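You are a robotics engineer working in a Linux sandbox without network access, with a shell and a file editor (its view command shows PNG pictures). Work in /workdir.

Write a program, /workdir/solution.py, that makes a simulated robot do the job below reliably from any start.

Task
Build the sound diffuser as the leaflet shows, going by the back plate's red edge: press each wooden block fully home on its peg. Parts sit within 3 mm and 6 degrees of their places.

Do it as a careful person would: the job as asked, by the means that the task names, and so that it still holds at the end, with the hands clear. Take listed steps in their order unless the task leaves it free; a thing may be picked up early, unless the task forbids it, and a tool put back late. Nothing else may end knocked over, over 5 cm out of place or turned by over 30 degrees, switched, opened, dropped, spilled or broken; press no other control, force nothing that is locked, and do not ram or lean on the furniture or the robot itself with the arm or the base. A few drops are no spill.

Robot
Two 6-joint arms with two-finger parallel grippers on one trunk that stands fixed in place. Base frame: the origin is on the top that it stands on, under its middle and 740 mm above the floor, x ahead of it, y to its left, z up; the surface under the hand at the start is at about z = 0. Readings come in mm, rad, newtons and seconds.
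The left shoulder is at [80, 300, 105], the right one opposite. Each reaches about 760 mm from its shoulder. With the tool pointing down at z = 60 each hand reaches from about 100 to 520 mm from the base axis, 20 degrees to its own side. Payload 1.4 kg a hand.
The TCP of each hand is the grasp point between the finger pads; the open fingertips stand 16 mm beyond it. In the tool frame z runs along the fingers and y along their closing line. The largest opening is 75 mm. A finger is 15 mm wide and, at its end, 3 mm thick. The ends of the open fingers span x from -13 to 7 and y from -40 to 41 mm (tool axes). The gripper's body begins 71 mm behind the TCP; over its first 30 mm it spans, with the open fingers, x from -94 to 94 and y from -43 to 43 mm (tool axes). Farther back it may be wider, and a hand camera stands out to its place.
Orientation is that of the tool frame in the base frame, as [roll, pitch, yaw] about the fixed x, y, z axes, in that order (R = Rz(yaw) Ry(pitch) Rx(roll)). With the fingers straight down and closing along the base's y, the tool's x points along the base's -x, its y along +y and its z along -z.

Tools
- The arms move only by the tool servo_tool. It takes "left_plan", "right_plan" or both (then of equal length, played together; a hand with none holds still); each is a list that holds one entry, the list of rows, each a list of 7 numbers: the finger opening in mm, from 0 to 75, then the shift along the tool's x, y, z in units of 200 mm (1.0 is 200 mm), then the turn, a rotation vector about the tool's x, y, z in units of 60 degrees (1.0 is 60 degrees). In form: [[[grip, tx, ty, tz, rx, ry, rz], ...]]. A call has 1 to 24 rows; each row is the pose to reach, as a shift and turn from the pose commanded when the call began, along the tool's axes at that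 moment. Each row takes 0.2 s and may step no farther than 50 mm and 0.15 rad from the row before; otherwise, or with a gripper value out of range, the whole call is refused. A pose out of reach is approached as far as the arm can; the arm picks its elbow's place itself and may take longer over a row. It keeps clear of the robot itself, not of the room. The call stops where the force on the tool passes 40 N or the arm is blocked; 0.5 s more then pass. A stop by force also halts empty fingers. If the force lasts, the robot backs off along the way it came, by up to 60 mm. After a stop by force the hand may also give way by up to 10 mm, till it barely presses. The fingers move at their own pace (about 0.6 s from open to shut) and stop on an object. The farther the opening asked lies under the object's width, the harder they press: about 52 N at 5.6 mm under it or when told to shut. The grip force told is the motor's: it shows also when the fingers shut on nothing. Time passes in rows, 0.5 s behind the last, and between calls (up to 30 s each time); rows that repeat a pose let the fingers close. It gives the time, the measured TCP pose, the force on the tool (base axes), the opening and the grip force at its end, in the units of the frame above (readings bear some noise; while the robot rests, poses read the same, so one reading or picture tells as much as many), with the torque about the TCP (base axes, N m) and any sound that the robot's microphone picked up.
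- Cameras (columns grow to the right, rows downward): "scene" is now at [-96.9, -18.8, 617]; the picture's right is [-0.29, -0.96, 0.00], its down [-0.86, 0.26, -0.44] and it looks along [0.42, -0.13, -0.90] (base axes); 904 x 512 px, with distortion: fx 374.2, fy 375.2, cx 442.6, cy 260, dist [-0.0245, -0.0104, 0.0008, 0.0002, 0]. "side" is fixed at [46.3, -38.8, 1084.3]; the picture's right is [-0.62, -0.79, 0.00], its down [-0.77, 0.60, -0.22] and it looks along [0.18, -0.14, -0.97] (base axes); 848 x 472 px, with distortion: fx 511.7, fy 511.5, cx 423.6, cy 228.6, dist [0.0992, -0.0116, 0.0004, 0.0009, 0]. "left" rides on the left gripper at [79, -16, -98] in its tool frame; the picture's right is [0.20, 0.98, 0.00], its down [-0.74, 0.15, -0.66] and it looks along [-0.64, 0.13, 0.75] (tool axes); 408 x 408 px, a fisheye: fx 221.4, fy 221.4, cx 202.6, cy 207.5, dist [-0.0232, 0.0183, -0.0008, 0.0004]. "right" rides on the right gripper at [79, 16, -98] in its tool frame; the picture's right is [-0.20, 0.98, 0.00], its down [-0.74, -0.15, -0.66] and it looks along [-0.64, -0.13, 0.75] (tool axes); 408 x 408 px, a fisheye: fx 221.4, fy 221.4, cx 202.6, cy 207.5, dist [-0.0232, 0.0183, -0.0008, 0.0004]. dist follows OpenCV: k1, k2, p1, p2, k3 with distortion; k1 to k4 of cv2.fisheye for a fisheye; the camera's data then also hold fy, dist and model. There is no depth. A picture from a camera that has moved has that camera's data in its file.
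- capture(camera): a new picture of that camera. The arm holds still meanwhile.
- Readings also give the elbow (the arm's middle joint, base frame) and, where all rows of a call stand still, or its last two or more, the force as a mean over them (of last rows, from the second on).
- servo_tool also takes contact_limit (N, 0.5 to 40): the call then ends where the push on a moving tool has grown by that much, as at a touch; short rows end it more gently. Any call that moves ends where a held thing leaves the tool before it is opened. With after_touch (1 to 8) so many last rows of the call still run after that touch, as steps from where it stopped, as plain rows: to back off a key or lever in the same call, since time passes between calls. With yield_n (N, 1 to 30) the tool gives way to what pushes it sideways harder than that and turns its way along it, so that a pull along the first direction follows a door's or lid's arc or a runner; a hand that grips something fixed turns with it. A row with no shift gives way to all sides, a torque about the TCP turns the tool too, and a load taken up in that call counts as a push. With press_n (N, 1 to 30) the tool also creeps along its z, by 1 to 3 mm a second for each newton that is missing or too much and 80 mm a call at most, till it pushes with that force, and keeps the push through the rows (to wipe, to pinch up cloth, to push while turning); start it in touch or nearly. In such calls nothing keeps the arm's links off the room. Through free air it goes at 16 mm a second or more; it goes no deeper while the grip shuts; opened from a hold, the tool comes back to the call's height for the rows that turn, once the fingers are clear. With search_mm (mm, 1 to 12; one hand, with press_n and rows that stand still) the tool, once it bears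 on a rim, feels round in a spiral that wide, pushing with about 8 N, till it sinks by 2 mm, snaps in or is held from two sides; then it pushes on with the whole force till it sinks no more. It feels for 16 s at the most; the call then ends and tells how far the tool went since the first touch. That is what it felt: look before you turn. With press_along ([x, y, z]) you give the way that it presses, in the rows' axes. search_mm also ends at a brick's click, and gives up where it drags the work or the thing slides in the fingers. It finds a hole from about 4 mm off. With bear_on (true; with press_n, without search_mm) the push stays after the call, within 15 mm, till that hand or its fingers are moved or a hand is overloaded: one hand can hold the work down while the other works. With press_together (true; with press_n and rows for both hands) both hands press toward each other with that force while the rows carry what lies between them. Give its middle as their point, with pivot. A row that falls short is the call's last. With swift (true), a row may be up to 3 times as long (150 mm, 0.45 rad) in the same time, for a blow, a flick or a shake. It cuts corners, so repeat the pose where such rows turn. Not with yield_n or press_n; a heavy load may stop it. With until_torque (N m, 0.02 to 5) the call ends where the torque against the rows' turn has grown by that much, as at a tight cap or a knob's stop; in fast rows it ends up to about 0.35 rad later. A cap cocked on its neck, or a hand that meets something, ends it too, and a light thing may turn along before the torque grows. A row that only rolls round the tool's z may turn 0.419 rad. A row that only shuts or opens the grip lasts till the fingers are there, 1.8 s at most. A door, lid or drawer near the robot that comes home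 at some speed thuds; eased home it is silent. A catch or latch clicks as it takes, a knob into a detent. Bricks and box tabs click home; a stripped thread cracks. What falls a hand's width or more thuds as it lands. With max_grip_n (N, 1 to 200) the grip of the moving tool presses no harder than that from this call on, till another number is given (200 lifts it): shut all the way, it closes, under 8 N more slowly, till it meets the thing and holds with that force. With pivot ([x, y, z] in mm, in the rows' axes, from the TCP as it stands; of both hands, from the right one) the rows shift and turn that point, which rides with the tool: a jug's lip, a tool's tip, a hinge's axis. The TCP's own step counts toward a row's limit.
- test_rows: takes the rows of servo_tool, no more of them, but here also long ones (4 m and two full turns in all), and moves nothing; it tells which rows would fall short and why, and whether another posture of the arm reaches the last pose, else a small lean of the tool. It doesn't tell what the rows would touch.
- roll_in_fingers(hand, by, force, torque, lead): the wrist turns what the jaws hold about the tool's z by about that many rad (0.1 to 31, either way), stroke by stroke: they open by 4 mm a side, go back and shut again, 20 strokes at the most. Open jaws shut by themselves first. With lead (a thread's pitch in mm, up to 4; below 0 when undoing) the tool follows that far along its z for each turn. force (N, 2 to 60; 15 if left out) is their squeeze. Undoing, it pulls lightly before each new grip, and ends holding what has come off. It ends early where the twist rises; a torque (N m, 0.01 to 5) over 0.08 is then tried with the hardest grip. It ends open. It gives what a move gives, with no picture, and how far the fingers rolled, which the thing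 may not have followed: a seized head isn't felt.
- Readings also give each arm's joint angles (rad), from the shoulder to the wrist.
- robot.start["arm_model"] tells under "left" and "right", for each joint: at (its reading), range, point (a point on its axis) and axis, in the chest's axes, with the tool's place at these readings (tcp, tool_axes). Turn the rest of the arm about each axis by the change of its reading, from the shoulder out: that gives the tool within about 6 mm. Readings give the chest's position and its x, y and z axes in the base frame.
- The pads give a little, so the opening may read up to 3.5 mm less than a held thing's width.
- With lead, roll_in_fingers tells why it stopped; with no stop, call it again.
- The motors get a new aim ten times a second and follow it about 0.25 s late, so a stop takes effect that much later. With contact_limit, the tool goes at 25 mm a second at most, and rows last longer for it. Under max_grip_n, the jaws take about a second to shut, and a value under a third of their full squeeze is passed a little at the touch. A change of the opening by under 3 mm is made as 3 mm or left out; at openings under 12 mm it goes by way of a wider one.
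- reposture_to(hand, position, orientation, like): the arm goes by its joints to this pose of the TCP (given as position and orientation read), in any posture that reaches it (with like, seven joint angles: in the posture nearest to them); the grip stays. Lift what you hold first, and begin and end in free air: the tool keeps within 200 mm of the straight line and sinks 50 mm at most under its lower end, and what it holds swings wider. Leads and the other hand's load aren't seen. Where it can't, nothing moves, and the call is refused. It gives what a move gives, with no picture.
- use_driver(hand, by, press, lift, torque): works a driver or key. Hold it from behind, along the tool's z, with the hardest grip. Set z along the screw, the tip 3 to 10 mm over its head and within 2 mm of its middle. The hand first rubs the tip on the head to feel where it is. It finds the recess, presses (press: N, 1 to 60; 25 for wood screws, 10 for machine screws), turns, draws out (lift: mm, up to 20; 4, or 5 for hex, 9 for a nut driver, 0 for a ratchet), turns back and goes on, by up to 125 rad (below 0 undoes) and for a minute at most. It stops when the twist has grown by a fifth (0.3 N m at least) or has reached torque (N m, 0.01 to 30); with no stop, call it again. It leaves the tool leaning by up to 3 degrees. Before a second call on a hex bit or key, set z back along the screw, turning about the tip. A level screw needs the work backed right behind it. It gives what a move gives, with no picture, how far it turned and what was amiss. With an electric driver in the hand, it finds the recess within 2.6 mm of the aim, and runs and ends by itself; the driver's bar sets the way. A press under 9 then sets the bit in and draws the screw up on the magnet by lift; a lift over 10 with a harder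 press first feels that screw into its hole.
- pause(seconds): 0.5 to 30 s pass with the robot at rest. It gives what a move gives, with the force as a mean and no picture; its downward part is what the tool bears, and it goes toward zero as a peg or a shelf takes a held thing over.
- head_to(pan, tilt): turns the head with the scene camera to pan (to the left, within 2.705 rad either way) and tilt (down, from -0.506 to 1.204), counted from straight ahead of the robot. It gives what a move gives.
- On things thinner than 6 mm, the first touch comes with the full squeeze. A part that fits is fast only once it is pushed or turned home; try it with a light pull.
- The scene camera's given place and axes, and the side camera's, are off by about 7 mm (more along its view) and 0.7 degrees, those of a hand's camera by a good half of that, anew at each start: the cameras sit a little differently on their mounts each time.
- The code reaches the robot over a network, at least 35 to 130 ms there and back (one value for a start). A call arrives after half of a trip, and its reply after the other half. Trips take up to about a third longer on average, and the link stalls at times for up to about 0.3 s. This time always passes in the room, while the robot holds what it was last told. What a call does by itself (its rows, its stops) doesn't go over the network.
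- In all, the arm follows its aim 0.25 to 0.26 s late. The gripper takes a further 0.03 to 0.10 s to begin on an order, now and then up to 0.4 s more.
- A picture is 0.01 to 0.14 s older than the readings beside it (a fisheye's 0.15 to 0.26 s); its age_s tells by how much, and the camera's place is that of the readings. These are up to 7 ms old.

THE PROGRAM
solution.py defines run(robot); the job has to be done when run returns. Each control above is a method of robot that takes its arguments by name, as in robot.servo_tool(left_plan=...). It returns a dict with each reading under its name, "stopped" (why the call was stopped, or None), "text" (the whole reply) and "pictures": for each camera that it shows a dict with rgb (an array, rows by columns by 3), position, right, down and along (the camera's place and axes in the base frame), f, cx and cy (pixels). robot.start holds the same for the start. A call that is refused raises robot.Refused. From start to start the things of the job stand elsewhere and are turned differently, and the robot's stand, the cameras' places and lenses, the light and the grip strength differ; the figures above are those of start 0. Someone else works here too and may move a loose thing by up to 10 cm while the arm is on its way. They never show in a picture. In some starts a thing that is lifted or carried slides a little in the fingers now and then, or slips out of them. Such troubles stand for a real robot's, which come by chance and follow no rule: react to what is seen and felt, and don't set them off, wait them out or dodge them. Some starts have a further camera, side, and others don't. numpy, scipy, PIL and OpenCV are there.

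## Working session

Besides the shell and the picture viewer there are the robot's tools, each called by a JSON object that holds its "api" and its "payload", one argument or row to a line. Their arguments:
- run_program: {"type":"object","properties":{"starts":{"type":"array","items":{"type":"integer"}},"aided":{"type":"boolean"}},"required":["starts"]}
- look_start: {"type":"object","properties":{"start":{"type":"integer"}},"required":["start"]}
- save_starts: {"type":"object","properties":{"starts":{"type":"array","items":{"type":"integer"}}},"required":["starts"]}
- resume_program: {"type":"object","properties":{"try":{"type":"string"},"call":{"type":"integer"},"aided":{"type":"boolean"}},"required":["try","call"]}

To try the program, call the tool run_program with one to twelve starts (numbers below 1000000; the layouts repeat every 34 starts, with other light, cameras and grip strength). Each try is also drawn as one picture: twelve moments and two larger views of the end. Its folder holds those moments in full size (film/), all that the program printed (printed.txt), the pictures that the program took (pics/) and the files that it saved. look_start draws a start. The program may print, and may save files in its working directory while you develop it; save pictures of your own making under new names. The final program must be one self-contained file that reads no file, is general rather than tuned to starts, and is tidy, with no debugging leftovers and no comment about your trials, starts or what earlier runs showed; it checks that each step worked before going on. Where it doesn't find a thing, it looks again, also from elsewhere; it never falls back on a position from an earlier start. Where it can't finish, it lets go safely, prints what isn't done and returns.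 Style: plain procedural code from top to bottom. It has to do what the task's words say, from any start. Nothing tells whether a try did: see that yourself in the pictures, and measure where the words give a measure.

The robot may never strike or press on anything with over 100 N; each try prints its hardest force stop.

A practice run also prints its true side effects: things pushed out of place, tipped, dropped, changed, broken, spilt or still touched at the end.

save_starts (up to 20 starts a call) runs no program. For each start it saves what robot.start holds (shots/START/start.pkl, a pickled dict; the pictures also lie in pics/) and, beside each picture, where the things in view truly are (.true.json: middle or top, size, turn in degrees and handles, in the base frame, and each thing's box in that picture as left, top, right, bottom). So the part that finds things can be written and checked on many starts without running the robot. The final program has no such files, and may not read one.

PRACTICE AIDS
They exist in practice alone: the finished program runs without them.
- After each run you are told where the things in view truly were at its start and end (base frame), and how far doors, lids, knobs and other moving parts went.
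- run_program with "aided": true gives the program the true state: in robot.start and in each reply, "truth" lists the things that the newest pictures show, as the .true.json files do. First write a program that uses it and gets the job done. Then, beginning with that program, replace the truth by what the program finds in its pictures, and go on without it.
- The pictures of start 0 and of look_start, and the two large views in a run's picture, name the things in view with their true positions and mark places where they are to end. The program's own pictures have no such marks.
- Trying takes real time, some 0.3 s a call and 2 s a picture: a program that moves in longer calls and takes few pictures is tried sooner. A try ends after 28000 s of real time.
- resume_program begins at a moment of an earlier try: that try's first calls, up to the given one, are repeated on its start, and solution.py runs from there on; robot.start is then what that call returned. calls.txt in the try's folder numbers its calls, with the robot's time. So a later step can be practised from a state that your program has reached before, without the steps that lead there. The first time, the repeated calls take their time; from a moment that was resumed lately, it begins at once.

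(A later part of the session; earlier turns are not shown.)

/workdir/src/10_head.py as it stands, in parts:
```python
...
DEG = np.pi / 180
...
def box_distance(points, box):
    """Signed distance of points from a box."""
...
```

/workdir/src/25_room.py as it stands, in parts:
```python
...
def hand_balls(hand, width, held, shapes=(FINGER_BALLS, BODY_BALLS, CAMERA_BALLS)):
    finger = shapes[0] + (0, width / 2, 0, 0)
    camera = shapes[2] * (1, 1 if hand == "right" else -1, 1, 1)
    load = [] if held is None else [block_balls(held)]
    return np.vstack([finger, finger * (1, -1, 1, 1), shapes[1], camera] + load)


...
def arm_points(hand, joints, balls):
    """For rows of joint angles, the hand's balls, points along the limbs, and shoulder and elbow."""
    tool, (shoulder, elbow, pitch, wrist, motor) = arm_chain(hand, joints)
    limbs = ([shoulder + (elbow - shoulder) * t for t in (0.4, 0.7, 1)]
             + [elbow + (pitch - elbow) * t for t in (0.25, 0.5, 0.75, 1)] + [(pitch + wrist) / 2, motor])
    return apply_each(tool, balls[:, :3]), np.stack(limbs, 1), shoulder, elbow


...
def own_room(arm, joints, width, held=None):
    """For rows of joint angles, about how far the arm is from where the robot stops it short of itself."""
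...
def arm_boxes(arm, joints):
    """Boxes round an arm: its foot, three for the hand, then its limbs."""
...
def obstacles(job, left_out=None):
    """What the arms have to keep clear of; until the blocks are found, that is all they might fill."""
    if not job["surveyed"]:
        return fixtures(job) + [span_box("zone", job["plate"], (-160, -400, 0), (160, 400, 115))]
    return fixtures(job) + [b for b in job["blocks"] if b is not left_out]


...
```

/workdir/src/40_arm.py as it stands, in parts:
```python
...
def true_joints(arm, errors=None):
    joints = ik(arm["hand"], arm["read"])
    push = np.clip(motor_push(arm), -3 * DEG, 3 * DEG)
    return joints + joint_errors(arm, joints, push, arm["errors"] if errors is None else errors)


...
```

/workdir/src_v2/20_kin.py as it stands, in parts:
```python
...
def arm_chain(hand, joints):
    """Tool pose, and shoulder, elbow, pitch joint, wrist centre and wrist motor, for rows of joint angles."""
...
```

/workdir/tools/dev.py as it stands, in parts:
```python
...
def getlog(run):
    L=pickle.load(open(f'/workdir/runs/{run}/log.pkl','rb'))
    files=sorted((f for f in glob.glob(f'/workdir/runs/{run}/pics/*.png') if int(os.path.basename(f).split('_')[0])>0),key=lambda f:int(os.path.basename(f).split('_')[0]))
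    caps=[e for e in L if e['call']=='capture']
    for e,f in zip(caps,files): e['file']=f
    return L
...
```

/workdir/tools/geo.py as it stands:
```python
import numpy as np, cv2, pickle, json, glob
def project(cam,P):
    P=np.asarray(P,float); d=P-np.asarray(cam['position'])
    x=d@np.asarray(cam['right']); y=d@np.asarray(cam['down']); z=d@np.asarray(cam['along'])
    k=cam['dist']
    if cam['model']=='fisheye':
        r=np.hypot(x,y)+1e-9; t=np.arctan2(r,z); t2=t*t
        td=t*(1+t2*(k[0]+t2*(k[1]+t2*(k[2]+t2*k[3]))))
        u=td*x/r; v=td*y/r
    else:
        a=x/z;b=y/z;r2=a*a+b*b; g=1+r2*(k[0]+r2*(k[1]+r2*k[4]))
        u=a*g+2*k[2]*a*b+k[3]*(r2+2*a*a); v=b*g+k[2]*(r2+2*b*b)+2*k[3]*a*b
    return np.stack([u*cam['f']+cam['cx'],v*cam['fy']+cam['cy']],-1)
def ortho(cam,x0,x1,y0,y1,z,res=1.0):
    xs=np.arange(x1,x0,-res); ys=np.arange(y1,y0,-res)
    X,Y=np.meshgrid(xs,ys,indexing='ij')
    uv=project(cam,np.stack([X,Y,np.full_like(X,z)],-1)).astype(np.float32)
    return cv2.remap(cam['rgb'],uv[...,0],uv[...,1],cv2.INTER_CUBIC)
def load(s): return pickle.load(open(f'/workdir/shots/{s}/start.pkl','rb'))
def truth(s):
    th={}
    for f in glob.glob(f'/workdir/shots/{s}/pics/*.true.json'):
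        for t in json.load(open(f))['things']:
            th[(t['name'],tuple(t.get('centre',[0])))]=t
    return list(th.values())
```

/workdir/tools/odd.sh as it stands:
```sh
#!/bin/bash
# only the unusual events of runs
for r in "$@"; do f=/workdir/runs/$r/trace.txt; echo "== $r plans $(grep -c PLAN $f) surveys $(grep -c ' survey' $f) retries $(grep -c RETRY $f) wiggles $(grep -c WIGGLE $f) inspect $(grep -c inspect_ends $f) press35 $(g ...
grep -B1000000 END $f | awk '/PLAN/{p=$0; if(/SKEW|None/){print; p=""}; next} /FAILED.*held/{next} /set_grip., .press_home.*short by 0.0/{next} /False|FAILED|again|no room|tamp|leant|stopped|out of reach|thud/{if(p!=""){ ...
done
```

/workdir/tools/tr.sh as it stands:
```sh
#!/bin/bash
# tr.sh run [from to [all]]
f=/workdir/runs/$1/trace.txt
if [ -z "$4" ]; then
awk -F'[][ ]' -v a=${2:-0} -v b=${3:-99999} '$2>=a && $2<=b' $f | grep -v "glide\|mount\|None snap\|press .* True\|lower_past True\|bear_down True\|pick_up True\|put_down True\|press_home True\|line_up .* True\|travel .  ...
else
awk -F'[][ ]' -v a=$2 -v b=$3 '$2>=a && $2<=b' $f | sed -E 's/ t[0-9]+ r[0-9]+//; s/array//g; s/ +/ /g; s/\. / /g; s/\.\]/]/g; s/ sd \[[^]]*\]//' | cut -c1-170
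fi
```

{"api": "run_program", "payload": {
  "starts": [2,10,12,13,14,16,17,18,19,20],
  "aided": true
}}

```text
start 2: the program ran to its end; ended at 877 s after 665 calls; force stops 0; side effects: none; picture: runs/018_start2/film.png
truly, at the start (base frame, mm): orange diffuser block middle [403.0, -447.0, 37.0], turned 132.0 degrees; brown diffuser block middle [292.0, 18.0, 33.0], turned -159.0 degrees; beige diffuser block middle [269.0, -329.0, 25.0], turned -88.0 degrees; teal diffuser block middle [197.0, 7.0, 50.0], turned -86.0 degrees; teal diffuser block middle [239.0, 95.0, 33.0], turned 161.0 degrees; beige diffuser block middle [197.0, -327.0, 25.0], turned -92.0 degrees; brown diffuser block middle [270.0, -425.0, 33.0], turned -17.0 degrees; orange diffuser block middle [105.0, 97.0, 21.0], turned -87.0 degrees; brown diffuser block middle [271.0, -489.0, 62.0], turned -89.0 degrees; orange diffuser block middle [177.0, -475.0, 37.0], turned 64.0 degrees; beige diffuser block middle [407.0, 20.0, 25.0], turned -14.0 degrees; beige diffuser block middle [350.0, -317.0, 25.0], turned -161.0 degrees; teal diffuser block middle [328.0, 148.0, 33.0], turned 107.0 degrees; brown diffuser block middle [195.0, 169.0, 62.0], turned -88.0 degrees; teal diffuser block middle [193.0, -409.0, 50.0], turned -91.0 degrees; orange t-shirt middle [306.0, -685.0, 36.0], its own corners (two of the hem, then the upper outer ends) [[310.0, -764.0, 5.0], [302.0, -692.0, 5.0], [404.0, -636.0, 5.0], [229.0, -740.0, 5.0]], the middle of its top edge [329.0, -601.0, 9.0], 20% lying open
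truly, at the end (base frame, mm): orange diffuser block middle [317.0, -183.0, 55.0], turned -90.0 degrees; brown diffuser block middle [272.0, -184.0, 80.0], turned 90.0 degrees; beige diffuser block middle [317.0, -228.0, 43.0], turned 0.0 degrees; teal diffuser block middle [362.0, -138.0, 68.0], turned -179.0 degrees; teal diffuser block middle [227.0, -229.0, 68.0], turned 91.0 degrees; beige diffuser block middle [227.0, -184.0, 43.0], turned 1.0 degrees; brown diffuser block middle [227.0, -139.0, 80.0], turned 90.0 degrees; orange diffuser block middle [227.0, -94.0, 55.0], turned -90.0 degrees; brown diffuser block middle [317.0, -93.0, 80.0], turned -90.0 degrees; orange diffuser block middle [272.0, -229.0, 55.0], turned -180.0 degrees; beige diffuser block middle [272.0, -139.0, 43.0], turned -89.0 degrees; beige diffuser block middle [362.0, -93.0, 43.0], turned 180.0 degrees; teal diffuser block middle [272.0, -94.0, 68.0], turned 90.0 degrees; brown diffuser block middle [362.0, -183.0, 80.0], turned 180.0 degrees; teal diffuser block middle [362.0, -228.0, 68.0], turned -1.0 degrees; orange t-shirt middle [306.0, -685.0, 36.0], its own corners (two of the hem, then the upper outer ends) [[310.0, -764.0, 5.0], [302.0, -692.0, 5.0], [404.0, -636.0, 5.0], [229.0, -740.0, 5.0]], the middle of its top edge [329.0, -601.0, 9.0], 20% lying open

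start 10: the program ran to its end; ended at 763 s after 604 calls; force stops 0; side effects: none; picture: runs/018_start10/film.png
truly, at the start (base frame, mm): orange diffuser block middle [379.0, -469.0, 37.0], turned 176.0 degrees; brown diffuser block middle [269.0, 8.0, 62.0], turned -87.0 degrees; beige diffuser block middle [269.0, -329.0, 25.0], turned -88.0 degrees; teal diffuser block middle [172.0, 29.0, 33.0], turned -169.0 degrees; teal diffuser block middle [271.0, 88.0, 50.0], turned -92.0 degrees; beige diffuser block middle [197.0, -327.0, 25.0], turned -92.0 degrees; brown diffuser block middle [270.0, -407.0, 62.0], turned -94.0 degrees; orange diffuser block middle [173.0, 103.0, 37.0], turned 61.0 degrees; brown diffuser block middle [271.0, -489.0, 62.0], turned -89.0 degrees; orange diffuser block middle [193.0, -487.0, 37.0], turned -89.0 degrees; beige diffuser block middle [352.0, -10.0, 25.0], turned 124.0 degrees; beige diffuser block middle [439.0, -372.0, 22.0], turned -142.0 degrees; teal diffuser block middle [366.0, 128.0, 33.0], turned -171.0 degrees; brown diffuser block middle [195.0, 169.0, 62.0], turned -88.0 degrees; teal diffuser block middle [162.0, -417.0, 33.0], turned 177.0 degrees; orange t-shirt middle [306.0, -685.0, 36.0], its own corners (two of the hem, then the upper outer ends) [[310.0, -764.0, 5.0], [302.0, -692.0, 5.0], [404.0, -636.0, 5.0], [229.0, -740.0, 5.0]], the middle of its top edge [329.0, -601.0, 9.0], 20% lying open
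truly, at the end (base frame, mm): orange diffuser block middle [272.0, -229.0, 55.0], turned -90.0 degrees; brown diffuser block middle [362.0, -184.0, 80.0], turned 180.0 degrees; beige diffuser block middle [317.0, -229.0, 43.0], turned -89.0 degrees; teal diffuser block middle [272.0, -94.0, 68.0], turned -1.0 degrees; teal diffuser block middle [362.0, -139.0, 68.0], turned -180.0 degrees; beige diffuser block middle [227.0, -184.0, 43.0], turned -180.0 degrees; brown diffuser block middle [227.0, -139.0, 80.0], turned -91.0 degrees; orange diffuser block middle [317.0, -184.0, 55.0], turned 90.0 degrees; brown diffuser block middle [272.0, -184.0, 80.0], turned -89.0 degrees; orange diffuser block middle [227.0, -94.0, 55.0], turned 0.0 degrees; beige diffuser block middle [362.0, -94.0, 43.0], turned 90.0 degrees; beige diffuser block middle [272.0, -139.0, 43.0], turned -89.0 degrees; teal diffuser block middle [362.0, -229.0, 68.0], turned 90.0 degrees; brown diffuser block middle [317.0, -94.0, 80.0], turned -180.0 degrees; teal diffuser block middle [227.0, -229.0, 68.0], turned 1.0 degrees; orange t-shirt middle [306.0, -685.0, 36.0], its own corners (two of the hem, then the upper outer ends) [[310.0, -764.0, 5.0], [302.0, -692.0, 5.0], [404.0, -636.0, 5.0], [229.0, -740.0, 5.0]], the middle of its top edge [329.0, -601.0, 9.0], 20% lying open

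start 12: the program ran to its end; ended at 864 s after 654 calls; force stops 0; side effects: none; picture: runs/018_start12/film.png
truly, at the start (base frame, mm): orange diffuser block middle [410.0, -441.0, 37.0], turned -128.0 degrees; brown diffuser block middle [284.0, 9.0, 33.0], turned 20.0 degrees; beige diffuser block middle [269.0, -329.0, 25.0], turned -88.0 degrees; teal diffuser block middle [112.0, 9.0, 21.0], turned -178.0 degrees; teal diffuser block middle [284.0, 116.0, 33.0], turned 58.0 degrees; beige diffuser block middle [197.0, -327.0, 25.0], turned -92.0 degrees; brown diffuser block middle [270.0, -407.0, 62.0], turned -94.0 degrees; orange diffuser block middle [194.0, 98.0, 37.0], turned -26.0 degrees; brown diffuser block middle [294.0, -479.0, 33.0], turned -40.0 degrees; orange diffuser block middle [193.0, -487.0, 37.0], turned -89.0 degrees; beige diffuser block middle [347.0, -22.0, 25.0], turned -92.0 degrees; beige diffuser block middle [368.0, -328.0, 25.0], turned 126.0 degrees; teal diffuser block middle [389.0, 75.0, 33.0], turned -134.0 degrees; brown diffuser block middle [195.0, 169.0, 62.0], turned -88.0 degrees; teal diffuser block middle [193.0, -409.0, 50.0], turned -91.0 degrees; orange t-shirt middle [306.0, -685.0, 36.0], its own corners (two of the hem, then the upper outer ends) [[310.0, -764.0, 5.0], [302.0, -692.0, 5.0], [404.0, -636.0, 5.0], [229.0, -740.0, 5.0]], the middle of its top edge [329.0, -601.0, 9.0], 20% lying open
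truly, at the end (base frame, mm): orange diffuser block middle [317.0, -184.0, 55.0], turned 0.0 degrees; brown diffuser block middle [272.0, -184.0, 80.0], turned 91.0 degrees; beige diffuser block middle [317.0, -229.0, 43.0], turned 90.0 degrees; teal diffuser block middle [227.0, -229.0, 68.0], turned 91.0 degrees; teal diffuser block middle [272.0, -94.0, 68.0], turned 91.0 degrees; beige diffuser block middle [227.0, -184.0, 43.0], turned 0.0 degrees; brown diffuser block middle [317.0, -94.0, 80.0], turned -90.0 degrees; orange diffuser block middle [272.0, -229.0, 55.0], turned -90.0 degrees; brown diffuser block middle [227.0, -139.0, 80.0], turned -180.0 degrees; orange diffuser block middle [227.0, -94.0, 55.0], turned 90.0 degrees; beige diffuser block middle [272.0, -139.0, 43.0], turned -180.0 degrees; beige diffuser block middle [362.0, -94.0, 43.0], turned -180.0 degrees; teal diffuser block middle [362.0, -229.0, 68.0], turned 90.0 degrees; brown diffuser block middle [362.0, -184.0, 80.0], turned 180.0 degrees; teal diffuser block middle [362.0, -139.0, 68.0], turned 0.0 degrees; orange t-shirt middle [306.0, -685.0, 36.0], its own corners (two of the hem, then the upper outer ends) [[310.0, -764.0, 5.0], [302.0, -692.0, 5.0], [404.0, -636.0, 5.0], [229.0, -740.0, 5.0]], the middle of its top edge [329.0, -601.0, 9.0], 20% lying open

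start 13: the program ran to its end; ended at 935 s after 686 calls; force stops 0; side effects: none; picture: runs/018_start13/film.png
truly, at the start (base frame, mm): orange diffuser block middle [425.0, -461.0, 37.0], turned -29.0 degrees; brown diffuser block middle [269.0, 8.0, 62.0], turned -87.0 degrees; beige diffuser block middle [269.0, -329.0, 25.0], turned -88.0 degrees; teal diffuser block middle [197.0, 7.0, 50.0], turned -86.0 degrees; teal diffuser block middle [268.0, 136.0, 33.0], turned -21.0 degrees; beige diffuser block middle [197.0, -327.0, 25.0], turned -92.0 degrees; brown diffuser block middle [270.0, -407.0, 62.0], turned -94.0 degrees; orange diffuser block middle [161.0, 75.0, 37.0], turned 69.0 degrees; brown diffuser block middle [313.0, -483.0, 33.0], turned 131.0 degrees; orange diffuser block middle [193.0, -487.0, 37.0], turned -89.0 degrees; beige diffuser block middle [345.0, 9.0, 25.0], turned -91.0 degrees; beige diffuser block middle [367.0, -336.0, 25.0], turned 158.0 degrees; teal diffuser block middle [358.0, 123.0, 33.0], turned -42.0 degrees; brown diffuser block middle [139.0, 156.0, 30.0], turned 180.0 degrees; teal diffuser block middle [176.0, -397.0, 33.0], turned -176.0 degrees; diffuser back plate middle [306.0, -160.0, 27.0], turned -90.0 degrees
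truly, at the end (base frame, mm): orange diffuser block middle [317.0, -184.0, 55.0], turned 90.0 degrees; brown diffuser block middle [362.0, -184.0, 80.0], turned 179.0 degrees; beige diffuser block middle [317.0, -229.0, 43.0], turned 90.0 degrees; teal diffuser block middle [362.0, -139.0, 68.0], turned -90.0 degrees; teal diffuser block middle [272.0, -94.0, 68.0], turned 90.0 degrees; beige diffuser block middle [272.0, -139.0, 43.0], turned -180.0 degrees; brown diffuser block middle [317.0, -94.0, 80.0], turned -90.0 degrees; orange diffuser block middle [272.0, -229.0, 55.0], turned 1.0 degrees; brown diffuser block middle [227.0, -139.0, 80.0], turned 90.0 degrees; orange diffuser block middle [227.0, -94.0, 55.0], turned 90.0 degrees; beige diffuser block middle [227.0, -184.0, 43.0], turned -90.0 degrees; beige diffuser block middle [362.0, -94.0, 43.0], turned 180.0 degrees; teal diffuser block middle [362.0, -229.0, 68.0], turned 90.0 degrees; brown diffuser block middle [272.0, -184.0, 80.0], turned 90.0 degrees; teal diffuser block middle [227.0, -229.0, 68.0], turned -179.0 degrees; orange t-shirt middle [306.0, -685.0, 36.0], its own corners (two of the hem, then the upper outer ends) [[310.0, -764.0, 5.0], [302.0, -692.0, 5.0], [404.0, -636.0, 5.0], [229.0, -740.0, 5.0]], the middle of its top edge [329.0, -601.0, 9.0], 20% lying open

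start 14: the program ran to its end; ended at 853 s after 664 calls; force stops 0; side effects: none; picture: runs/018_start14/film.png
truly, at the start (base frame, mm): orange diffuser block middle [344.0, -457.0, 37.0], turned 97.0 degrees; brown diffuser block middle [269.0, 8.0, 62.0], turned -87.0 degrees; beige diffuser block middle [269.0, -329.0, 25.0], turned -88.0 degrees; teal diffuser block middle [168.0, -22.0, 33.0], turned 176.0 degrees; teal diffuser block middle [266.0, 73.0, 33.0], turned 27.0 degrees; beige diffuser block middle [197.0, -327.0, 25.0], turned -92.0 degrees; brown diffuser block middle [277.0, -398.0, 33.0], turned -145.0 degrees; orange diffuser block middle [195.0, 89.0, 37.0], turned -89.0 degrees; brown diffuser block middle [271.0, -489.0, 62.0], turned -89.0 degrees; orange diffuser block middle [193.0, -487.0, 37.0], turned -89.0 degrees; beige diffuser block middle [424.0, -8.0, 25.0], turned 100.0 degrees; beige diffuser block middle [401.0, -360.0, 25.0], turned 135.0 degrees; teal diffuser block middle [418.0, 122.0, 33.0], turned -30.0 degrees; brown diffuser block middle [164.0, 154.0, 33.0], turned -164.0 degrees; teal diffuser block middle [206.0, -390.0, 33.0], turned -146.0 degrees; orange t-shirt middle [306.0, -685.0, 36.0], its own corners (two of the hem, then the upper outer ends) [[310.0, -764.0, 5.0], [302.0, -692.0, 5.0], [404.0, -636.0, 5.0], [229.0, -740.0, 5.0]], the middle of its top edge [329.0, -601.0, 9.0], 20% lying open
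truly, at the end (base frame, mm): orange diffuser block middle [317.0, -184.0, 55.0], turned 180.0 degrees; brown diffuser block middle [362.0, -184.0, 80.0], turned -180.0 degrees; beige diffuser block middle [272.0, -139.0, 43.0], turned -90.0 degrees; teal diffuser block middle [227.0, -229.0, 68.0], turned -180.0 degrees; teal diffuser block middle [362.0, -229.0, 68.0], turned 90.0 degrees; beige diffuser block middle [227.0, -184.0, 43.0], turned 180.0 degrees; brown diffuser block middle [272.0, -184.0, 80.0], turned 90.0 degrees; orange diffuser block middle [272.0, -229.0, 55.0], turned -90.0 degrees; brown diffuser block middle [317.0, -94.0, 80.0], turned -90.0 degrees; orange diffuser block middle [227.0, -94.0, 55.0], turned 0.0 degrees; beige diffuser block middle [317.0, -229.0, 43.0], turned 1.0 degrees; beige diffuser block middle [362.0, -94.0, 43.0], turned -180.0 degrees; teal diffuser block middle [272.0, -94.0, 68.0], turned 90.0 degrees; brown diffuser block middle [227.0, -139.0, 80.0], turned 90.0 degrees; teal diffuser block middle [362.0, -139.0, 68.0], turned 90.0 degrees; orange t-shirt middle [306.0, -685.0, 36.0], its own corners (two of the hem, then the upper outer ends) [[310.0, -764.0, 5.0], [302.0, -692.0, 5.0], [404.0, -636.0, 5.0], [229.0, -740.0, 5.0]], the middle of its top edge [329.0, -601.0, 9.0], 20% lying open

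start 16: the program ran to its end; ended at 898 s after 705 calls; force stops 0; side effects: none; picture: runs/018_start16/film.png
truly, at the start (base frame, mm): orange diffuser block middle [426.0, -466.0, 37.0], turned -139.0 degrees; brown diffuser block middle [271.0, -5.0, 33.0], turned 177.0 degrees; beige diffuser block middle [280.0, -321.0, 25.0], turned -166.0 degrees; teal diffuser block middle [197.0, 7.0, 50.0], turned -86.0 degrees; teal diffuser block middle [267.0, 71.0, 33.0], turned 170.0 degrees; beige diffuser block middle [168.0, -340.0, 25.0], turned -151.0 degrees; brown diffuser block middle [316.0, -406.0, 33.0], turned -108.0 degrees; orange diffuser block middle [187.0, 103.0, 37.0], turned -126.0 degrees; brown diffuser block middle [271.0, -489.0, 62.0], turned -89.0 degrees; orange diffuser block middle [123.0, -505.0, 21.0], turned -65.0 degrees; beige diffuser block middle [427.0, 1.0, 25.0], turned -11.0 degrees; beige diffuser block middle [393.0, -378.0, 25.0], turned -115.0 degrees; teal diffuser block middle [355.0, 71.0, 33.0], turned -114.0 degrees; brown diffuser block middle [195.0, 169.0, 62.0], turned -88.0 degrees; teal diffuser block middle [193.0, -409.0, 50.0], turned -91.0 degrees; orange t-shirt middle [306.0, -685.0, 36.0], its own corners (two of the hem, then the upper outer ends) [[310.0, -764.0, 5.0], [302.0, -692.0, 5.0], [404.0, -636.0, 5.0], [229.0, -740.0, 5.0]], the middle of its top edge [329.0, -601.0, 9.0], 20% lying open
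truly, at the end (base frame, mm): orange diffuser block middle [316.0, -184.0, 55.0], turned -90.0 degrees; brown diffuser block middle [271.0, -184.0, 80.0], turned 0.0 degrees; beige diffuser block middle [316.0, -229.0, 43.0], turned -89.0 degrees; teal diffuser block middle [361.0, -139.0, 68.0], turned 180.0 degrees; teal diffuser block middle [271.0, -94.0, 68.0], turned 0.0 degrees; beige diffuser block middle [226.0, -184.0, 43.0], turned -89.0 degrees; brown diffuser block middle [226.0, -139.0, 80.0], turned -179.0 degrees; orange diffuser block middle [271.0, -229.0, 55.0], turned -180.0 degrees; brown diffuser block middle [361.0, -184.0, 80.0], turned 1.0 degrees; orange diffuser block middle [226.0, -94.0, 55.0], turned 180.0 degrees; beige diffuser block middle [271.0, -139.0, 43.0], turned -89.0 degrees; beige diffuser block middle [361.0, -94.0, 43.0], turned -89.0 degrees; teal diffuser block middle [226.0, -229.0, 68.0], turned 0.0 degrees; brown diffuser block middle [316.0, -94.0, 80.0], turned 180.0 degrees; teal diffuser block middle [361.0, -229.0, 68.0], turned 0.0 degrees; orange t-shirt middle [306.0, -685.0, 36.0], its own corners (two of the hem, then the upper outer ends) [[310.0, -764.0, 5.0], [302.0, -692.0, 5.0], [404.0, -636.0, 5.0], [229.0, -740.0, 5.0]], the middle of its top edge [329.0, -601.0, 9.0], 20% lying open

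start 17: the program ran to its end; ended at 867 s after 706 calls; force stops 0; side effects: none; picture: runs/018_start17/film.png
truly, at the start (base frame, mm): orange diffuser block middle [378.0, -457.0, 37.0], turned 15.0 degrees; brown diffuser block middle [281.0, 44.0, 33.0], turned 43.0 degrees; beige diffuser block middle [284.0, -313.0, 25.0], turned -123.0 degrees; teal diffuser block middle [188.0, -16.0, 33.0], turned 170.0 degrees; teal diffuser block middle [294.0, 153.0, 33.0], turned 153.0 degrees; beige diffuser block middle [181.0, -326.0, 25.0], turned -157.0 degrees; brown diffuser block middle [270.0, -407.0, 62.0], turned -94.0 degrees; orange diffuser block middle [195.0, 89.0, 37.0], turned -89.0 degrees; brown diffuser block middle [271.0, -489.0, 62.0], turned -89.0 degrees; orange diffuser block middle [122.0, -462.0, 21.0], turned 160.0 degrees; beige diffuser block middle [371.0, 24.0, 25.0], turned -113.0 degrees; beige diffuser block middle [420.0, -355.0, 25.0], turned -79.0 degrees; teal diffuser block middle [389.0, 139.0, 33.0], turned 144.0 degrees; brown diffuser block middle [195.0, 169.0, 62.0], turned -88.0 degrees; teal diffuser block middle [193.0, -409.0, 50.0], turned -91.0 degrees; orange t-shirt middle [306.0, -685.0, 36.0], its own corners (two of the hem, then the upper outer ends) [[310.0, -764.0, 5.0], [302.0, -692.0, 5.0], [404.0, -636.0, 5.0], [229.0, -740.0, 5.0]], the middle of its top edge [329.0, -601.0, 9.0], 20% lying open
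truly, at the end (base frame, mm): orange diffuser block middle [272.0, -228.0, 55.0], turned 90.0 degrees; brown diffuser block middle [227.0, -138.0, 80.0], turned 0.0 degrees; beige diffuser block middle [317.0, -228.0, 43.0], turned -179.0 degrees; teal diffuser block middle [362.0, -228.0, 68.0], turned -180.0 degrees; teal diffuser block middle [227.0, -228.0, 68.0], turned 2.0 degrees; beige diffuser block middle [227.0, -183.0, 43.0], turned -180.0 degrees; brown diffuser block middle [362.0, -183.0, 80.0], turned -90.0 degrees; orange diffuser block middle [317.0, -183.0, 55.0], turned -90.0 degrees; brown diffuser block middle [272.0, -183.0, 80.0], turned -88.0 degrees; orange diffuser block middle [227.0, -93.0, 55.0], turned -180.0 degrees; beige diffuser block middle [272.0, -138.0, 43.0], turned -179.0 degrees; beige diffuser block middle [362.0, -93.0, 43.0], turned -89.0 degrees; teal diffuser block middle [272.0, -93.0, 68.0], turned 0.0 degrees; brown diffuser block middle [317.0, -93.0, 80.0], turned -179.0 degrees; teal diffuser block middle [362.0, -138.0, 68.0], turned -89.0 degrees; orange t-shirt middle [306.0, -685.0, 36.0], its own corners (two of the hem, then the upper outer ends) [[310.0, -764.0, 5.0], [302.0, -692.0, 5.0], [404.0, -636.0, 5.0], [229.0, -740.0, 5.0]], the middle of its top edge [329.0, -601.0, 9.0], 20% lying open

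start 18: the program ran to its end; ended at 871 s after 656 calls; force stops 0; side effects: none; picture: runs/018_start18/film.png
truly, at the start (base frame, mm): orange diffuser block middle [407.0, -454.0, 37.0], turned 123.0 degrees; brown diffuser block middle [256.0, 21.0, 33.0], turned -37.0 degrees; beige diffuser block middle [269.0, -329.0, 25.0], turned -88.0 degrees; teal diffuser block middle [164.0, 5.0, 33.0], turned 154.0 degrees; teal diffuser block middle [271.0, 88.0, 50.0], turned -92.0 degrees; beige diffuser block middle [197.0, -327.0, 25.0], turned -92.0 degrees; brown diffuser block middle [316.0, -399.0, 33.0], turned 177.0 degrees; orange diffuser block middle [195.0, 89.0, 37.0], turned -89.0 degrees; brown diffuser block middle [271.0, -489.0, 62.0], turned -89.0 degrees; orange diffuser block middle [166.0, -475.0, 37.0], turned -118.0 degrees; beige diffuser block middle [373.0, 21.0, 25.0], turned -105.0 degrees; beige diffuser block middle [392.0, -348.0, 25.0], turned 143.0 degrees; teal diffuser block middle [361.0, 99.0, 33.0], turned 61.0 degrees; brown diffuser block middle [201.0, 159.0, 33.0], turned 72.0 degrees; teal diffuser block middle [193.0, -409.0, 50.0], turned -91.0 degrees; orange t-shirt middle [306.0, -685.0, 36.0], its own corners (two of the hem, then the upper outer ends) [[310.0, -764.0, 5.0], [302.0, -692.0, 5.0], [404.0, -636.0, 5.0], [229.0, -740.0, 5.0]], the middle of its top edge [329.0, -601.0, 9.0], 20% lying open
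truly, at the end (base frame, mm): orange diffuser block middle [317.0, -184.0, 55.0], turned -90.0 degrees; brown diffuser block middle [227.0, -139.0, 80.0], turned 90.0 degrees; beige diffuser block middle [362.0, -94.0, 43.0], turned 0.0 degrees; teal diffuser block middle [227.0, -229.0, 68.0], turned 0.0 degrees; teal diffuser block middle [362.0, -139.0, 68.0], turned 180.0 degrees; beige diffuser block middle [227.0, -184.0, 43.0], turned 0.0 degrees; brown diffuser block middle [317.0, -94.0, 80.0], turned 90.0 degrees; orange diffuser block middle [227.0, -94.0, 55.0], turned -90.0 degrees; brown diffuser block middle [362.0, -184.0, 80.0], turned 0.0 degrees; orange diffuser block middle [272.0, -229.0, 55.0], turned 0.0 degrees; beige diffuser block middle [272.0, -139.0, 43.0], turned -179.0 degrees; beige diffuser block middle [317.0, -229.0, 43.0], turned 90.0 degrees; teal diffuser block middle [272.0, -94.0, 68.0], turned 91.0 degrees; brown diffuser block middle [272.0, -184.0, 80.0], turned 90.0 degrees; teal diffuser block middle [362.0, -229.0, 68.0], turned 0.0 degrees; orange t-shirt middle [306.0, -685.0, 36.0], its own corners (two of the hem, then the upper outer ends) [[310.0, -764.0, 5.0], [302.0, -692.0, 5.0], [404.0, -636.0, 5.0], [229.0, -740.0, 5.0]], the middle of its top edge [329.0, -601.0, 9.0], 20% lying open

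start 19: the program ran to its end; ended at 1254 s after 876 calls; force stops 0; side effects: none; picture: runs/018_start19/film.png
truly, at the start (base frame, mm): orange diffuser block middle [422.0, -454.0, 37.0], turned 39.0 degrees; brown diffuser block middle [270.0, 27.0, 33.0], turned 15.0 degrees; beige diffuser block middle [253.0, -327.0, 25.0], turned -179.0 degrees; teal diffuser block middle [188.0, 7.0, 33.0], turned -84.0 degrees; teal diffuser block middle [276.0, 132.0, 33.0], turned -173.0 degrees; beige diffuser block middle [197.0, -327.0, 25.0], turned -92.0 degrees; brown diffuser block middle [270.0, -407.0, 62.0], turned -94.0 degrees; orange diffuser block middle [195.0, 89.0, 37.0], turned -89.0 degrees; brown diffuser block middle [303.0, -474.0, 33.0], turned 164.0 degrees; orange diffuser block middle [193.0, -487.0, 37.0], turned -89.0 degrees; beige diffuser block middle [375.0, 0.0, 25.0], turned 177.0 degrees; beige diffuser block middle [392.0, -328.0, 25.0], turned 88.0 degrees; teal diffuser block middle [419.0, 63.0, 33.0], turned 13.0 degrees; brown diffuser block middle [162.0, 150.0, 33.0], turned 177.0 degrees; teal diffuser block middle [193.0, -409.0, 50.0], turned -91.0 degrees; orange t-shirt middle [306.0, -685.0, 36.0], its own corners (two of the hem, then the upper outer ends) [[310.0, -764.0, 5.0], [302.0, -692.0, 5.0], [404.0, -636.0, 5.0], [229.0, -740.0, 5.0]], the middle of its top edge [329.0, -601.0, 9.0], 20% lying open
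truly, at the end (base frame, mm): orange diffuser block middle [317.0, -184.0, 55.0], turned 180.0 degrees; brown diffuser block middle [227.0, -139.0, 80.0], turned -89.0 degrees; beige diffuser block middle [272.0, -139.0, 43.0], turned -90.0 degrees; teal diffuser block middle [227.0, -229.0, 68.0], turned -90.0 degrees; teal diffuser block middle [362.0, -229.0, 68.0], turned 0.0 degrees; beige diffuser block middle [227.0, -184.0, 43.0], turned -180.0 degrees; brown diffuser block middle [362.0, -184.0, 80.0], turned -91.0 degrees; orange diffuser block middle [272.0, -229.0, 55.0], turned 180.0 degrees; brown diffuser block middle [317.0, -94.0, 80.0], turned 89.0 degrees; orange diffuser block middle [227.0, -94.0, 55.0], turned 90.0 degrees; beige diffuser block middle [317.0, -229.0, 43.0], turned 90.0 degrees; beige diffuser block middle [362.0, -94.0, 43.0], turned 90.0 degrees; teal diffuser block middle [272.0, -94.0, 68.0], turned 0.0 degrees; brown diffuser block middle [272.0, -184.0, 80.0], turned 1.0 degrees; teal diffuser block middle [362.0, -139.0, 68.0], turned -91.0 degrees; orange t-shirt middle [306.0, -685.0, 36.0], its own corners (two of the hem, then the upper outer ends) [[310.0, -764.0, 5.0], [302.0, -692.0, 5.0], [404.0, -636.0, 5.0], [229.0, -740.0, 5.0]], the middle of its top edge [329.0, -601.0, 9.0], 20% lying open

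start 20: the program ran to its end; ended at 930 s after 698 calls; force stops 0; side effects: none; picture: runs/018_start20/film.png
truly, at the start (base frame, mm): orange diffuser block middle [351.0, -455.0, 37.0], turned 151.0 degrees; brown diffuser block middle [292.0, 7.0, 33.0], turned -122.0 degrees; beige diffuser block middle [269.0, -329.0, 25.0], turned -88.0 degrees; teal diffuser block middle [223.0, -8.0, 33.0], turned -92.0 degrees; teal diffuser block middle [263.0, 103.0, 33.0], turned 21.0 degrees; beige diffuser block middle [186.0, -343.0, 25.0], turned -121.0 degrees; brown diffuser block middle [270.0, -407.0, 62.0], turned -94.0 degrees; orange diffuser block middle [195.0, 89.0, 37.0], turned -89.0 degrees; brown diffuser block middle [271.0, -489.0, 62.0], turned -89.0 degrees; orange diffuser block middle [193.0, -487.0, 37.0], turned -89.0 degrees; beige diffuser block middle [359.0, -8.0, 25.0], turned -105.0 degrees; beige diffuser block middle [335.0, -376.0, 25.0], turned -15.0 degrees; teal diffuser block middle [375.0, 88.0, 33.0], turned -32.0 degrees; brown diffuser block middle [195.0, 169.0, 62.0], turned -88.0 degrees; teal diffuser block middle [193.0, -409.0, 50.0], turned -91.0 degrees; orange t-shirt middle [306.0, -685.0, 36.0], its own corners (two of the hem, then the upper outer ends) [[310.0, -764.0, 5.0], [302.0, -692.0, 5.0], [404.0, -636.0, 5.0], [229.0, -740.0, 5.0]], the middle of its top edge [329.0, -601.0, 9.0], 20% lying open
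truly, at the end (base frame, mm): orange diffuser block middle [272.0, -229.0, 55.0], turned -90.0 degrees; brown diffuser block middle [227.0, -139.0, 80.0], turned 91.0 degrees; beige diffuser block middle [317.0, -228.0, 43.0], turned 90.0 degrees; teal diffuser block middle [227.0, -229.0, 68.0], turned 91.0 degrees; teal diffuser block middle [362.0, -228.0, 68.0], turned 89.0 degrees; beige diffuser block middle [227.0, -184.0, 43.0], turned 91.0 degrees; brown diffuser block middle [272.0, -184.0, 80.0], turned -89.0 degrees; orange diffuser block middle [227.0, -94.0, 55.0], turned 0.0 degrees; brown diffuser block middle [317.0, -93.0, 80.0], turned -90.0 degrees; orange diffuser block middle [317.0, -183.0, 55.0], turned 0.0 degrees; beige diffuser block middle [272.0, -139.0, 43.0], turned -90.0 degrees; beige diffuser block middle [362.0, -93.0, 43.0], turned 0.0 degrees; teal diffuser block middle [272.0, -94.0, 68.0], turned 90.0 degrees; brown diffuser block middle [362.0, -183.0, 80.0], turned 180.0 degrees; teal diffuser block middle [362.0, -138.0, 68.0], turned 0.0 degrees; orange t-shirt middle [306.0, -685.0, 36.0], its own corners (two of the hem, then the upper outer ends) [[310.0, -764.0, 5.0], [302.0, -692.0, 5.0], [404.0, -636.0, 5.0], [229.0, -740.0, 5.0]], the middle of its top edge [329.0, -601.0, 9.0], 20% lying open
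```

```bash
cd /workdir && tools/odd.sh $(ls runs | grep ^018) | cut -c1-170; cat runs/018_*/printed.txt; ls runs/018_start2
```

```text
== 018_start10 plans 20 surveys 1 retries 1 wiggles 5 inspect 0 press35 0 [604 t763 r1139
[42] PLAN (1, 3) beige [ 286 -334 25] z [-0 -0 1] sock 3.3 right cost 0.5 lean 10 -> (1, 3) lean 10
[47] again beige True [ 286 -334 25] [-0 -0 1] -> [ 382 -341 25] [-0 0 1] rating 0.53 sup 0.93
== 018_start12 plans 23 surveys 1 retries 0 wiggles 4 inspect 1 press35 0 [654 t864 r1205
== 018_start13 plans 27 surveys 2 retries 1 wiggles 1 inspect 3 press35 0 [686 t935 r1287
[305] PLAN (0, 3) teal [ 407 -464 50] z [0 0 1] sock 17.4 right cost 0.3 lean 20 -> (0, 3) lean 20
[311] look r FAILED sup 0.37/3 
[311] pick_up False
== 018_start14 plans 25 surveys 2 retries 0 wiggles 1 inspect 1 press35 0 [664 t853 r1193
[344] PLAN (2, 0) teal [ 397 -455 50] z [0 0 1] sock 19.1 right cost 0.3 lean 20 -> (2, 0) lean 20
[350] look r FAILED sup 0.41/3 
[350] pick_up False
== 018_start16 plans 26 surveys 3 retries 0 wiggles 1 inspect 3 press35 0 [705 t898 r1271
[154] PLAN (2, 3) orange [185 110 37] z [-0 0 1] sock 0.6 right cost 0.4 lean 30 -> (2, 3) lean 30
[179] press 30 False F [2 1 4]
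[181] bear_down False
[192] ! servo_tool ['press_with', 'bear_down', 'tamp', 'press_home'] None snap
[196] tamp True
[196] PLAN (3, 0) orange [ 121 -498 20] z [-0.9 -0.4 -0 ] sock 0.1 right cost 2.9 SKEW [ 0 0 0 -8] lean 40 -> (([ 387., -414., 37]), ([0., 0., 1])) lean 50
[198] PLAN (3, 0) orange [ 121 -498 20] z [-0.9 -0.4 0 ] sock 1.5 right cost 2.8 SKEW [ 0 0 0 -8] lean 40 -> (([ 387., -414., 37]), ([0., 0., 1])) lean 50
[422] PLAN (0, 2) brown [ 268 -482 62] z [ 0 -0 1] sock 1.3 right cost 0.7 lean 20 -> (0, 2) lean 20
[431] ! servo_tool ['follow', 'glide', 'rise', 'go_up'] stopped in row 4 (right hand): the held thing left the tool; the commanded pose is now the measured one None
[432] glide False off [-1.2 2.6 0.8 -0.1 0.3 0.1] push [0 0 0 0 0 0] F [-0 -0 0]
[432] pick_up False
[526] PLAN (2, 2) brown [269 2 33] z [-1 0.1 0 ] sock 1.2 left cost 1.5 lean 40 -> (([257., 66., 62]), ([0., 0., 1])) lean 50
[537] pick_up False
== 018_start17 plans 28 surveys 1 retries 2 wiggles 2 inspect 3 press35 0 [706 t867 r1215
[104] PLAN (3, 2) beige [ 184 -337 24] z [-0 0 1] sock 5.2 right cost 2.5 lean 10 -> (3, 2) lean 10
== 018_start18 plans 23 surveys 2 retries 0 wiggles 1 inspect 0 press35 0 [656 t871 r1180
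[199] PLAN (0, 1) teal [281 80 49] z [-0 0 1] sock 6.5 right cost 0.4 lean 20 -> (0, 1) lean 20
[208] ! servo_tool ['follow', 'glide', 'rise', 'go_up'] stopped in row 4 (right hand): the held thing left the tool; the commanded pose is now the measured one None
[209] glide False off [-2.8 -3.4 2.8 -0.4 0.3 -0.3] push [0 0 0 0 0 0] F [-0 -0 0]
[209] pick_up False
[508] PLAN (2, 2) brown [211 152 32] z [0.9 0.3 0 ] sock 7.3 left cost 1.6 lean 20 -> (([389., 12., 62]), ([0., 0., 1])) lean 70
[528] ! servo_tool ['set_grip', 'put_down', 'carry_out', 'fill_cell'] None None left hand out of reach, approached as far as the arm can: row 1 (row 1: the arm can't
== 018_start19 plans 31 surveys 6 retries 1 wiggles 2 inspect 3 press35 0 [876 t1254 r1627
[46] PLAN (1, 3) beige [392 -18 25] z [-0 -0 1] sock 1.9 right cost 0.4 lean 10 -> (1, 3) lean 10
[53] again teal False [429 43 40] [ 0.9 0.5 -0 ] -> [429 43 40] [ 0.9 0.5 -0 ] rating 1.44 sup 0.29
[53] pick_up False
[263] PLAN (0, 3) teal [291 115 33] z [-1 -0.2 0 ] sock 1.0 left cost 1.5 lean 50 -> (([297., 102., 50]), ([0., 0., 1])) lean 40
[273] ! servo_tool ['follow', 'glide', 'rise', 'go_up'] stopped in row 4 (left hand): the held thing left the tool; the commanded pose is now the measured one None
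[274] glide False off [ 1.1 0.7 2.3 -0.2 -0.3 0 ] push [0 0 0 0 0 0] F [ 0 1 -1]
[274] pick_up False
[320] PLAN (0, 3) teal [298 99 50] z [0 0 1] sock 4.3 right cost 0.3 lean 20 -> (0, 3) lean 20
[354] line_up 30 False [-1.3 6.9 1.3 -0.4 -0.2 1.5]
[470] PLAN (3, 3) teal [406 112 33] z [-0 -1 0] sock 14.9 right cost 1.5 lean 40 -> (([357., 82., 50]), ([0., 0., 1])) lean 50
[477] again brown False [288 9 33] [1 0.2 0 ] -> [288 9 33] [1 0.2 0 ] rating 2.39 sup 0.08
[477] pick_up False
[731] PLAN (3, 1) brown [399 43 62] z [0 0 1] sock 7.1 right cost 0.6 lean 40 -> (3, 1) lean 40
[745] ! servo_tool ['follow', 'travel', 'come_over', 'press_home'] stopped in row 8 (right hand): the held thing left the tool; the commanded pose is now the measure
[746] travel r False [ 240 -155 252] off [104.9 98.5 62.9 18.9 -3.6 5.9]
[746] press_home False
[762] PLAN (3, 1) brown [ 479 -107 21] z [ 0 1 -0] sock 0.0 left cost 3.3 SKEW [7 0 0 0] lean 50 -> (([217., 42., 62]), ([0., 0., 1])) lean 40
[767] PLAN (3, 1) brown [ 479 -107 21] z [-0 -1 0] sock 2.2 right cost 3.3 SKEW [7 0 0 0] lean 40 -> (([ 337., -468., 62]), ([0., 0., 1])) lean 50
[791] put_down False
[801] put_down False
[811] put_down False
== 018_start2 plans 24 surveys 1 retries 1 wiggles 3 inspect 1 press35 0 [665 t877 r1233
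[181] PLAN (3, 0) orange [103 99 22] z [-1 -0.1 0 ] sock 1.4 left cost 2.6 lean 50 -> (([387., 2., 37]), ([0., 0., 1])) lean 40
[182] PLAN (3, 0) orange [103 99 22] z [-1 -0.1 0 ] sock 1.4 left cost 2.7 lean 40 -> (([387., 172., 37]), ([0., 0., 1])) lean 50
[190] ! servo_tool ['follow', 'glide', 'pick_up', 'carry_out'] None None the left forearm leant on something, up to 4 N
[191] ! servo_tool ['follow', 'glide', 'pick_up', 'carry_out'] None None the left forearm leant on something, up to 5 N
[192] ! servo_tool ['set_grip', 'pick_up', 'carry_out', 'fill_cell'] None None the left forearm leant on something, up to 5 N
[193] ! servo_tool ['follow', 'glide', 'rise', 'go_up'] None None the left forearm leant on something, up to 5 N
== 018_start20 plans 24 surveys 1 retries 1 wiggles 3 inspect 1 press35 0 [698 t930 r1305
calls.txt
film
film.png
log.pkl
pics
printed.txt
solution.py
trace.txt
```

```bash
cd /workdir && tools/tr.sh 018_start2 176 200 all; python3 - <<'P'
import sys; sys.path.insert(0,'tools')
from dev import *
np.set_printoptions(precision=0)
L=getlog('018_start2'); e=L[191]; job=e['job']; arm=job['arms']['left']
print(e['text'][:900])
q=true_joints(arm); print(q/DEG, arm['errors'][:6]/DEG, arm['errors'][24:]); T,c=arm_chain('left',q); print(T[:3,3],T[:3,2],np.array(c))
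balls=hand_balls('left',60,None); hand,limbs,_,_=arm_points('left',q[None],balls)
for b in obstacles(job)+arm_boxes(job['arms']['right'],true_joints(job['arms']['right'])):
    a=(box_distance(hand[0],b)-balls[:,3]); l=box_distance(limbs[0],b)-42
    if min(a.min(),l.min())<45: print(b['kind'],b['pose'][:3,3],a.min().round(),balls[a.argmin()],l)
print(own_room(arm,q[None],60))
for i in (186,190,191,193,196): print(i,[(t['name'][:5],t['centre']) for t in L[i].get('truth') or [] if t['centre'][1]>-30])
P
```

```text
[176] press 5 True F [-2 -1 11]
[176] bear_down True
[178] glide True off [ 0.1 0.8 1.1 -0 0.1 0 ] push [ 0.3 0.3 -1 0.5 0.3 0.1] F [-2 -1 -3]
[178] press_home True
[178] PLAN (3, 0) orange [102 97 22] z [-1 -0 -0] sock 0.2 left cost 2.5 lean 50 -> (([387., 2., 37]), ([0., 0., 1])) lean 40
[179] travel r True [ 70 -561 200] off [ 0.4 -1.4 3.5 -0.9 0.2 -0 ]
[180] travel l True [113 49 103] off [-1 -2.4 -3.8 -0.3 0.5 -0.3]
[181] look l miss [-1.4 3 -4.6 0.9 0.7 0.2] sup 0.81/1 
[181] inspect_ends None
[181] PLAN (3, 0) orange [103 99 22] z [-1 -0.1 0 ] sock 1.4 left cost 2.6 lean 50 -> (([387., 2., 37]), ([0., 0., 1])) lean 40
[182] avoid False
[182] pick_up True
[182] PLAN (3, 0) orange [103 99 22] z [-1 -0.1 0 ] sock 1.4 left cost 2.7 lean 40 -> (([387., 172., 37]), ([0., 0., 1])) lean 50
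[185] travel l True [98 99 98] off [ 1.1 -1.1 0.3 -0.7 -0.1 0.8]
[187] look l miss [-1.9 -4.3 1.6 -1 0.4 -0.1] sup 0.86/1 
[188] glide True off [-0.6 -2.9 -0 -1 0.1 0.4] push [-0.3 0.7 0.5 -0.6 0.8 -0.5] F [ 1 -0 3]
[189] look l miss [ 1.6 0.5 -1.3 0.3 -0.1 0.4] sup 0.79/1 
[190] glide True off [-0.6 -2.8 0.6 -0.7 0.2 0.2] push [-0.5 0.7 0.8 -0.6 0.9 0.5] F [1 0 3]
[190] ! servo_tool ['follow', 'glide', 'pick_up', 'carry_out'] None None the left forearm leant on something, up to 4 N
[191] glide True off [-0.2 -3.9 1.1 -1 0.1 0.2] push [-0.5 0.7 1 1.2 0.9 0.7] F [ 2 -1 2]
[191] ! servo_tool ['follow', 'glide', 'pick_up', 'carry_out'] None None the left forearm leant on something, up to 5 N
[192] glide True off [-0 -4.3 1.3 -1.1 -0.1 0.1] push [-0.5 0.8 1.3 1.6 0.8 0.8] F [3 1 2]
[192] ! servo_tool ['set_grip', 'pick_up', 'carry_out', 'fill_cell'] None None the left forearm leant on something, up to 5 N
[193] ! servo_tool ['follow', 'glide', 'rise', 'go_up'] None None the left forearm leant on something, up to 5 N
[194] glide True off [-3.1 4.7 1.9 1.6 -0 -1.3] push [ 0.2 -0.9 -0.9 1 0.9 0.5] F [ 1 1 -2]
[195] mount [-2.1] [ 2.4 -2 -2.3 0.1 0.2 0 ]
[195] pick_up True
[197] travel l True [388 176 120] off [ 2.5 1.8 -2 1.1 -0.3 0.1]
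[199] look l miss [ 4.7 8.3 10.9 -1.3 -2.1 -0.3] sup 0.82/1 held [1.5 0.3 6.5] 0.89
[200] glide True off [-1.9 0.8 -1.4 0.4 0.3 -0.1] push [-0.4 0.7 1 -0.9 0.4 -0.7] F [0 2 2]
t: 285.5
left_position: [111.3, 103.3, 33.1]
left_orientation: [3.128, 0.707, -3.103]
left_contact_force: [2.5, -0.8, 2.1]
left_moment: [-0.15, 0.04, 0.01]
left_width: 59.9
left_finger_force: 0.1
left_joint angles: [1.684, -0.134, 0.0, 2.375, 1.045, 2.265, 1.78]
left_elbow: [61.9, 314.9, 367.2]
right_position: [84.3, -557.9, 202.2]
right_orientation: [3.13, 0.41, 1.574]
right_contact_force: [0.5, 3.0, -2.9]
right_moment: [-0.05, 0.02, -0.07]
right_width: 53.1
right_finger_force: 0.1
right_joint angles: [-1.475, -0.215, 0.0, 1.716, 1.232, 1.595, 0.086]
right_elbow: [57.0, -264.0, 362.9]
left joints allow a turn about the tool's z of: [0.175, -0.175]
the left forearm leant on something, up to 4 N
chest position: [-0.0, 0.0, 105.1]
chest axes: [[1.0, 0.0, 0.0], [0.0, 1.0, 0.0], [0.0, 0.0, 1.0]]
head pan, tilt: [-0.3, 1.051]
[ -96.   -8.  137.   58.   40. -102.] [ 0. -1.  1. -2.  1.  0.] [-17.  -6.]
[112. 102.  28.] [ 1.  0. -1.] [[ 58. 280. 105.]
 [ 62. 317. 366.]
 [ 38.  91. 258.]
 [ 39. 100. 184.]
 [ 34.  57. 179.]]
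board [ 292. -158.    6.] 27.0 [ -9. -32.  14.   2.] [193. 265. 340. 304. 277. 253. 231. 198. 165.]
orange [101. 100.  22.] 7.0 [ -7. -34.  -6.   4.] [201. 267. 338. 288. 242. 204. 177. 140. 102.]
brown [191. 172.  63.] 27.0 [-87.  36. -58.   9.] [137. 193. 260. 220. 190. 172. 163. 137. 136.]
[23.]
186 [('brown', [292.0, 18.0, 33.0]), ('teal ', [197.0, 7.0, 50.0]), ('teal ', [239.0, 95.0, 33.0]), ('orang', [105.0, 97.0, 21.0]), ('teal ', [328.0, 148.0, 33.0]), ('brown', [195.0, 169.0, 62.0])]
190 [('brown', [292.0, 18.0, 33.0]), ('teal ', [197.0, 7.0, 50.0]), ('teal ', [239.0, 95.0, 33.0]), ('orang', [105.0, 97.0, 21.0]), ('teal ', [328.0, 148.0, 33.0]), ('brown', [195.0, 169.0, 62.0])]
191 [('brown', [292.0, 18.0, 33.0]), ('teal ', [197.0, 7.0, 50.0]), ('teal ', [239.0, 95.0, 33.0]), ('orang', [105.0, 97.0, 21.0]), ('teal ', [328.0, 148.0, 33.0]), ('brown', [195.0, 169.0, 62.0])]
193 [('brown', [292.0, 18.0, 33.0]), ('teal ', [197.0, 7.0, 50.0]), ('teal ', [239.0, 95.0, 33.0]), ('orang', [105.0, 96.0, 21.0]), ('teal ', [328.0, 148.0, 33.0]), ('brown', [195.0, 169.0, 62.0])]
196 [('brown', [292.0, 18.0, 33.0]), ('teal ', [197.0, 7.0, 50.0]), ('teal ', [239.0, 95.0, 33.0]), ('orang', [218.0, 60.0, 197.0]), ('teal ', [328.0, 148.0, 33.0]), ('brown', [195.0, 169.0, 62.0])]
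```

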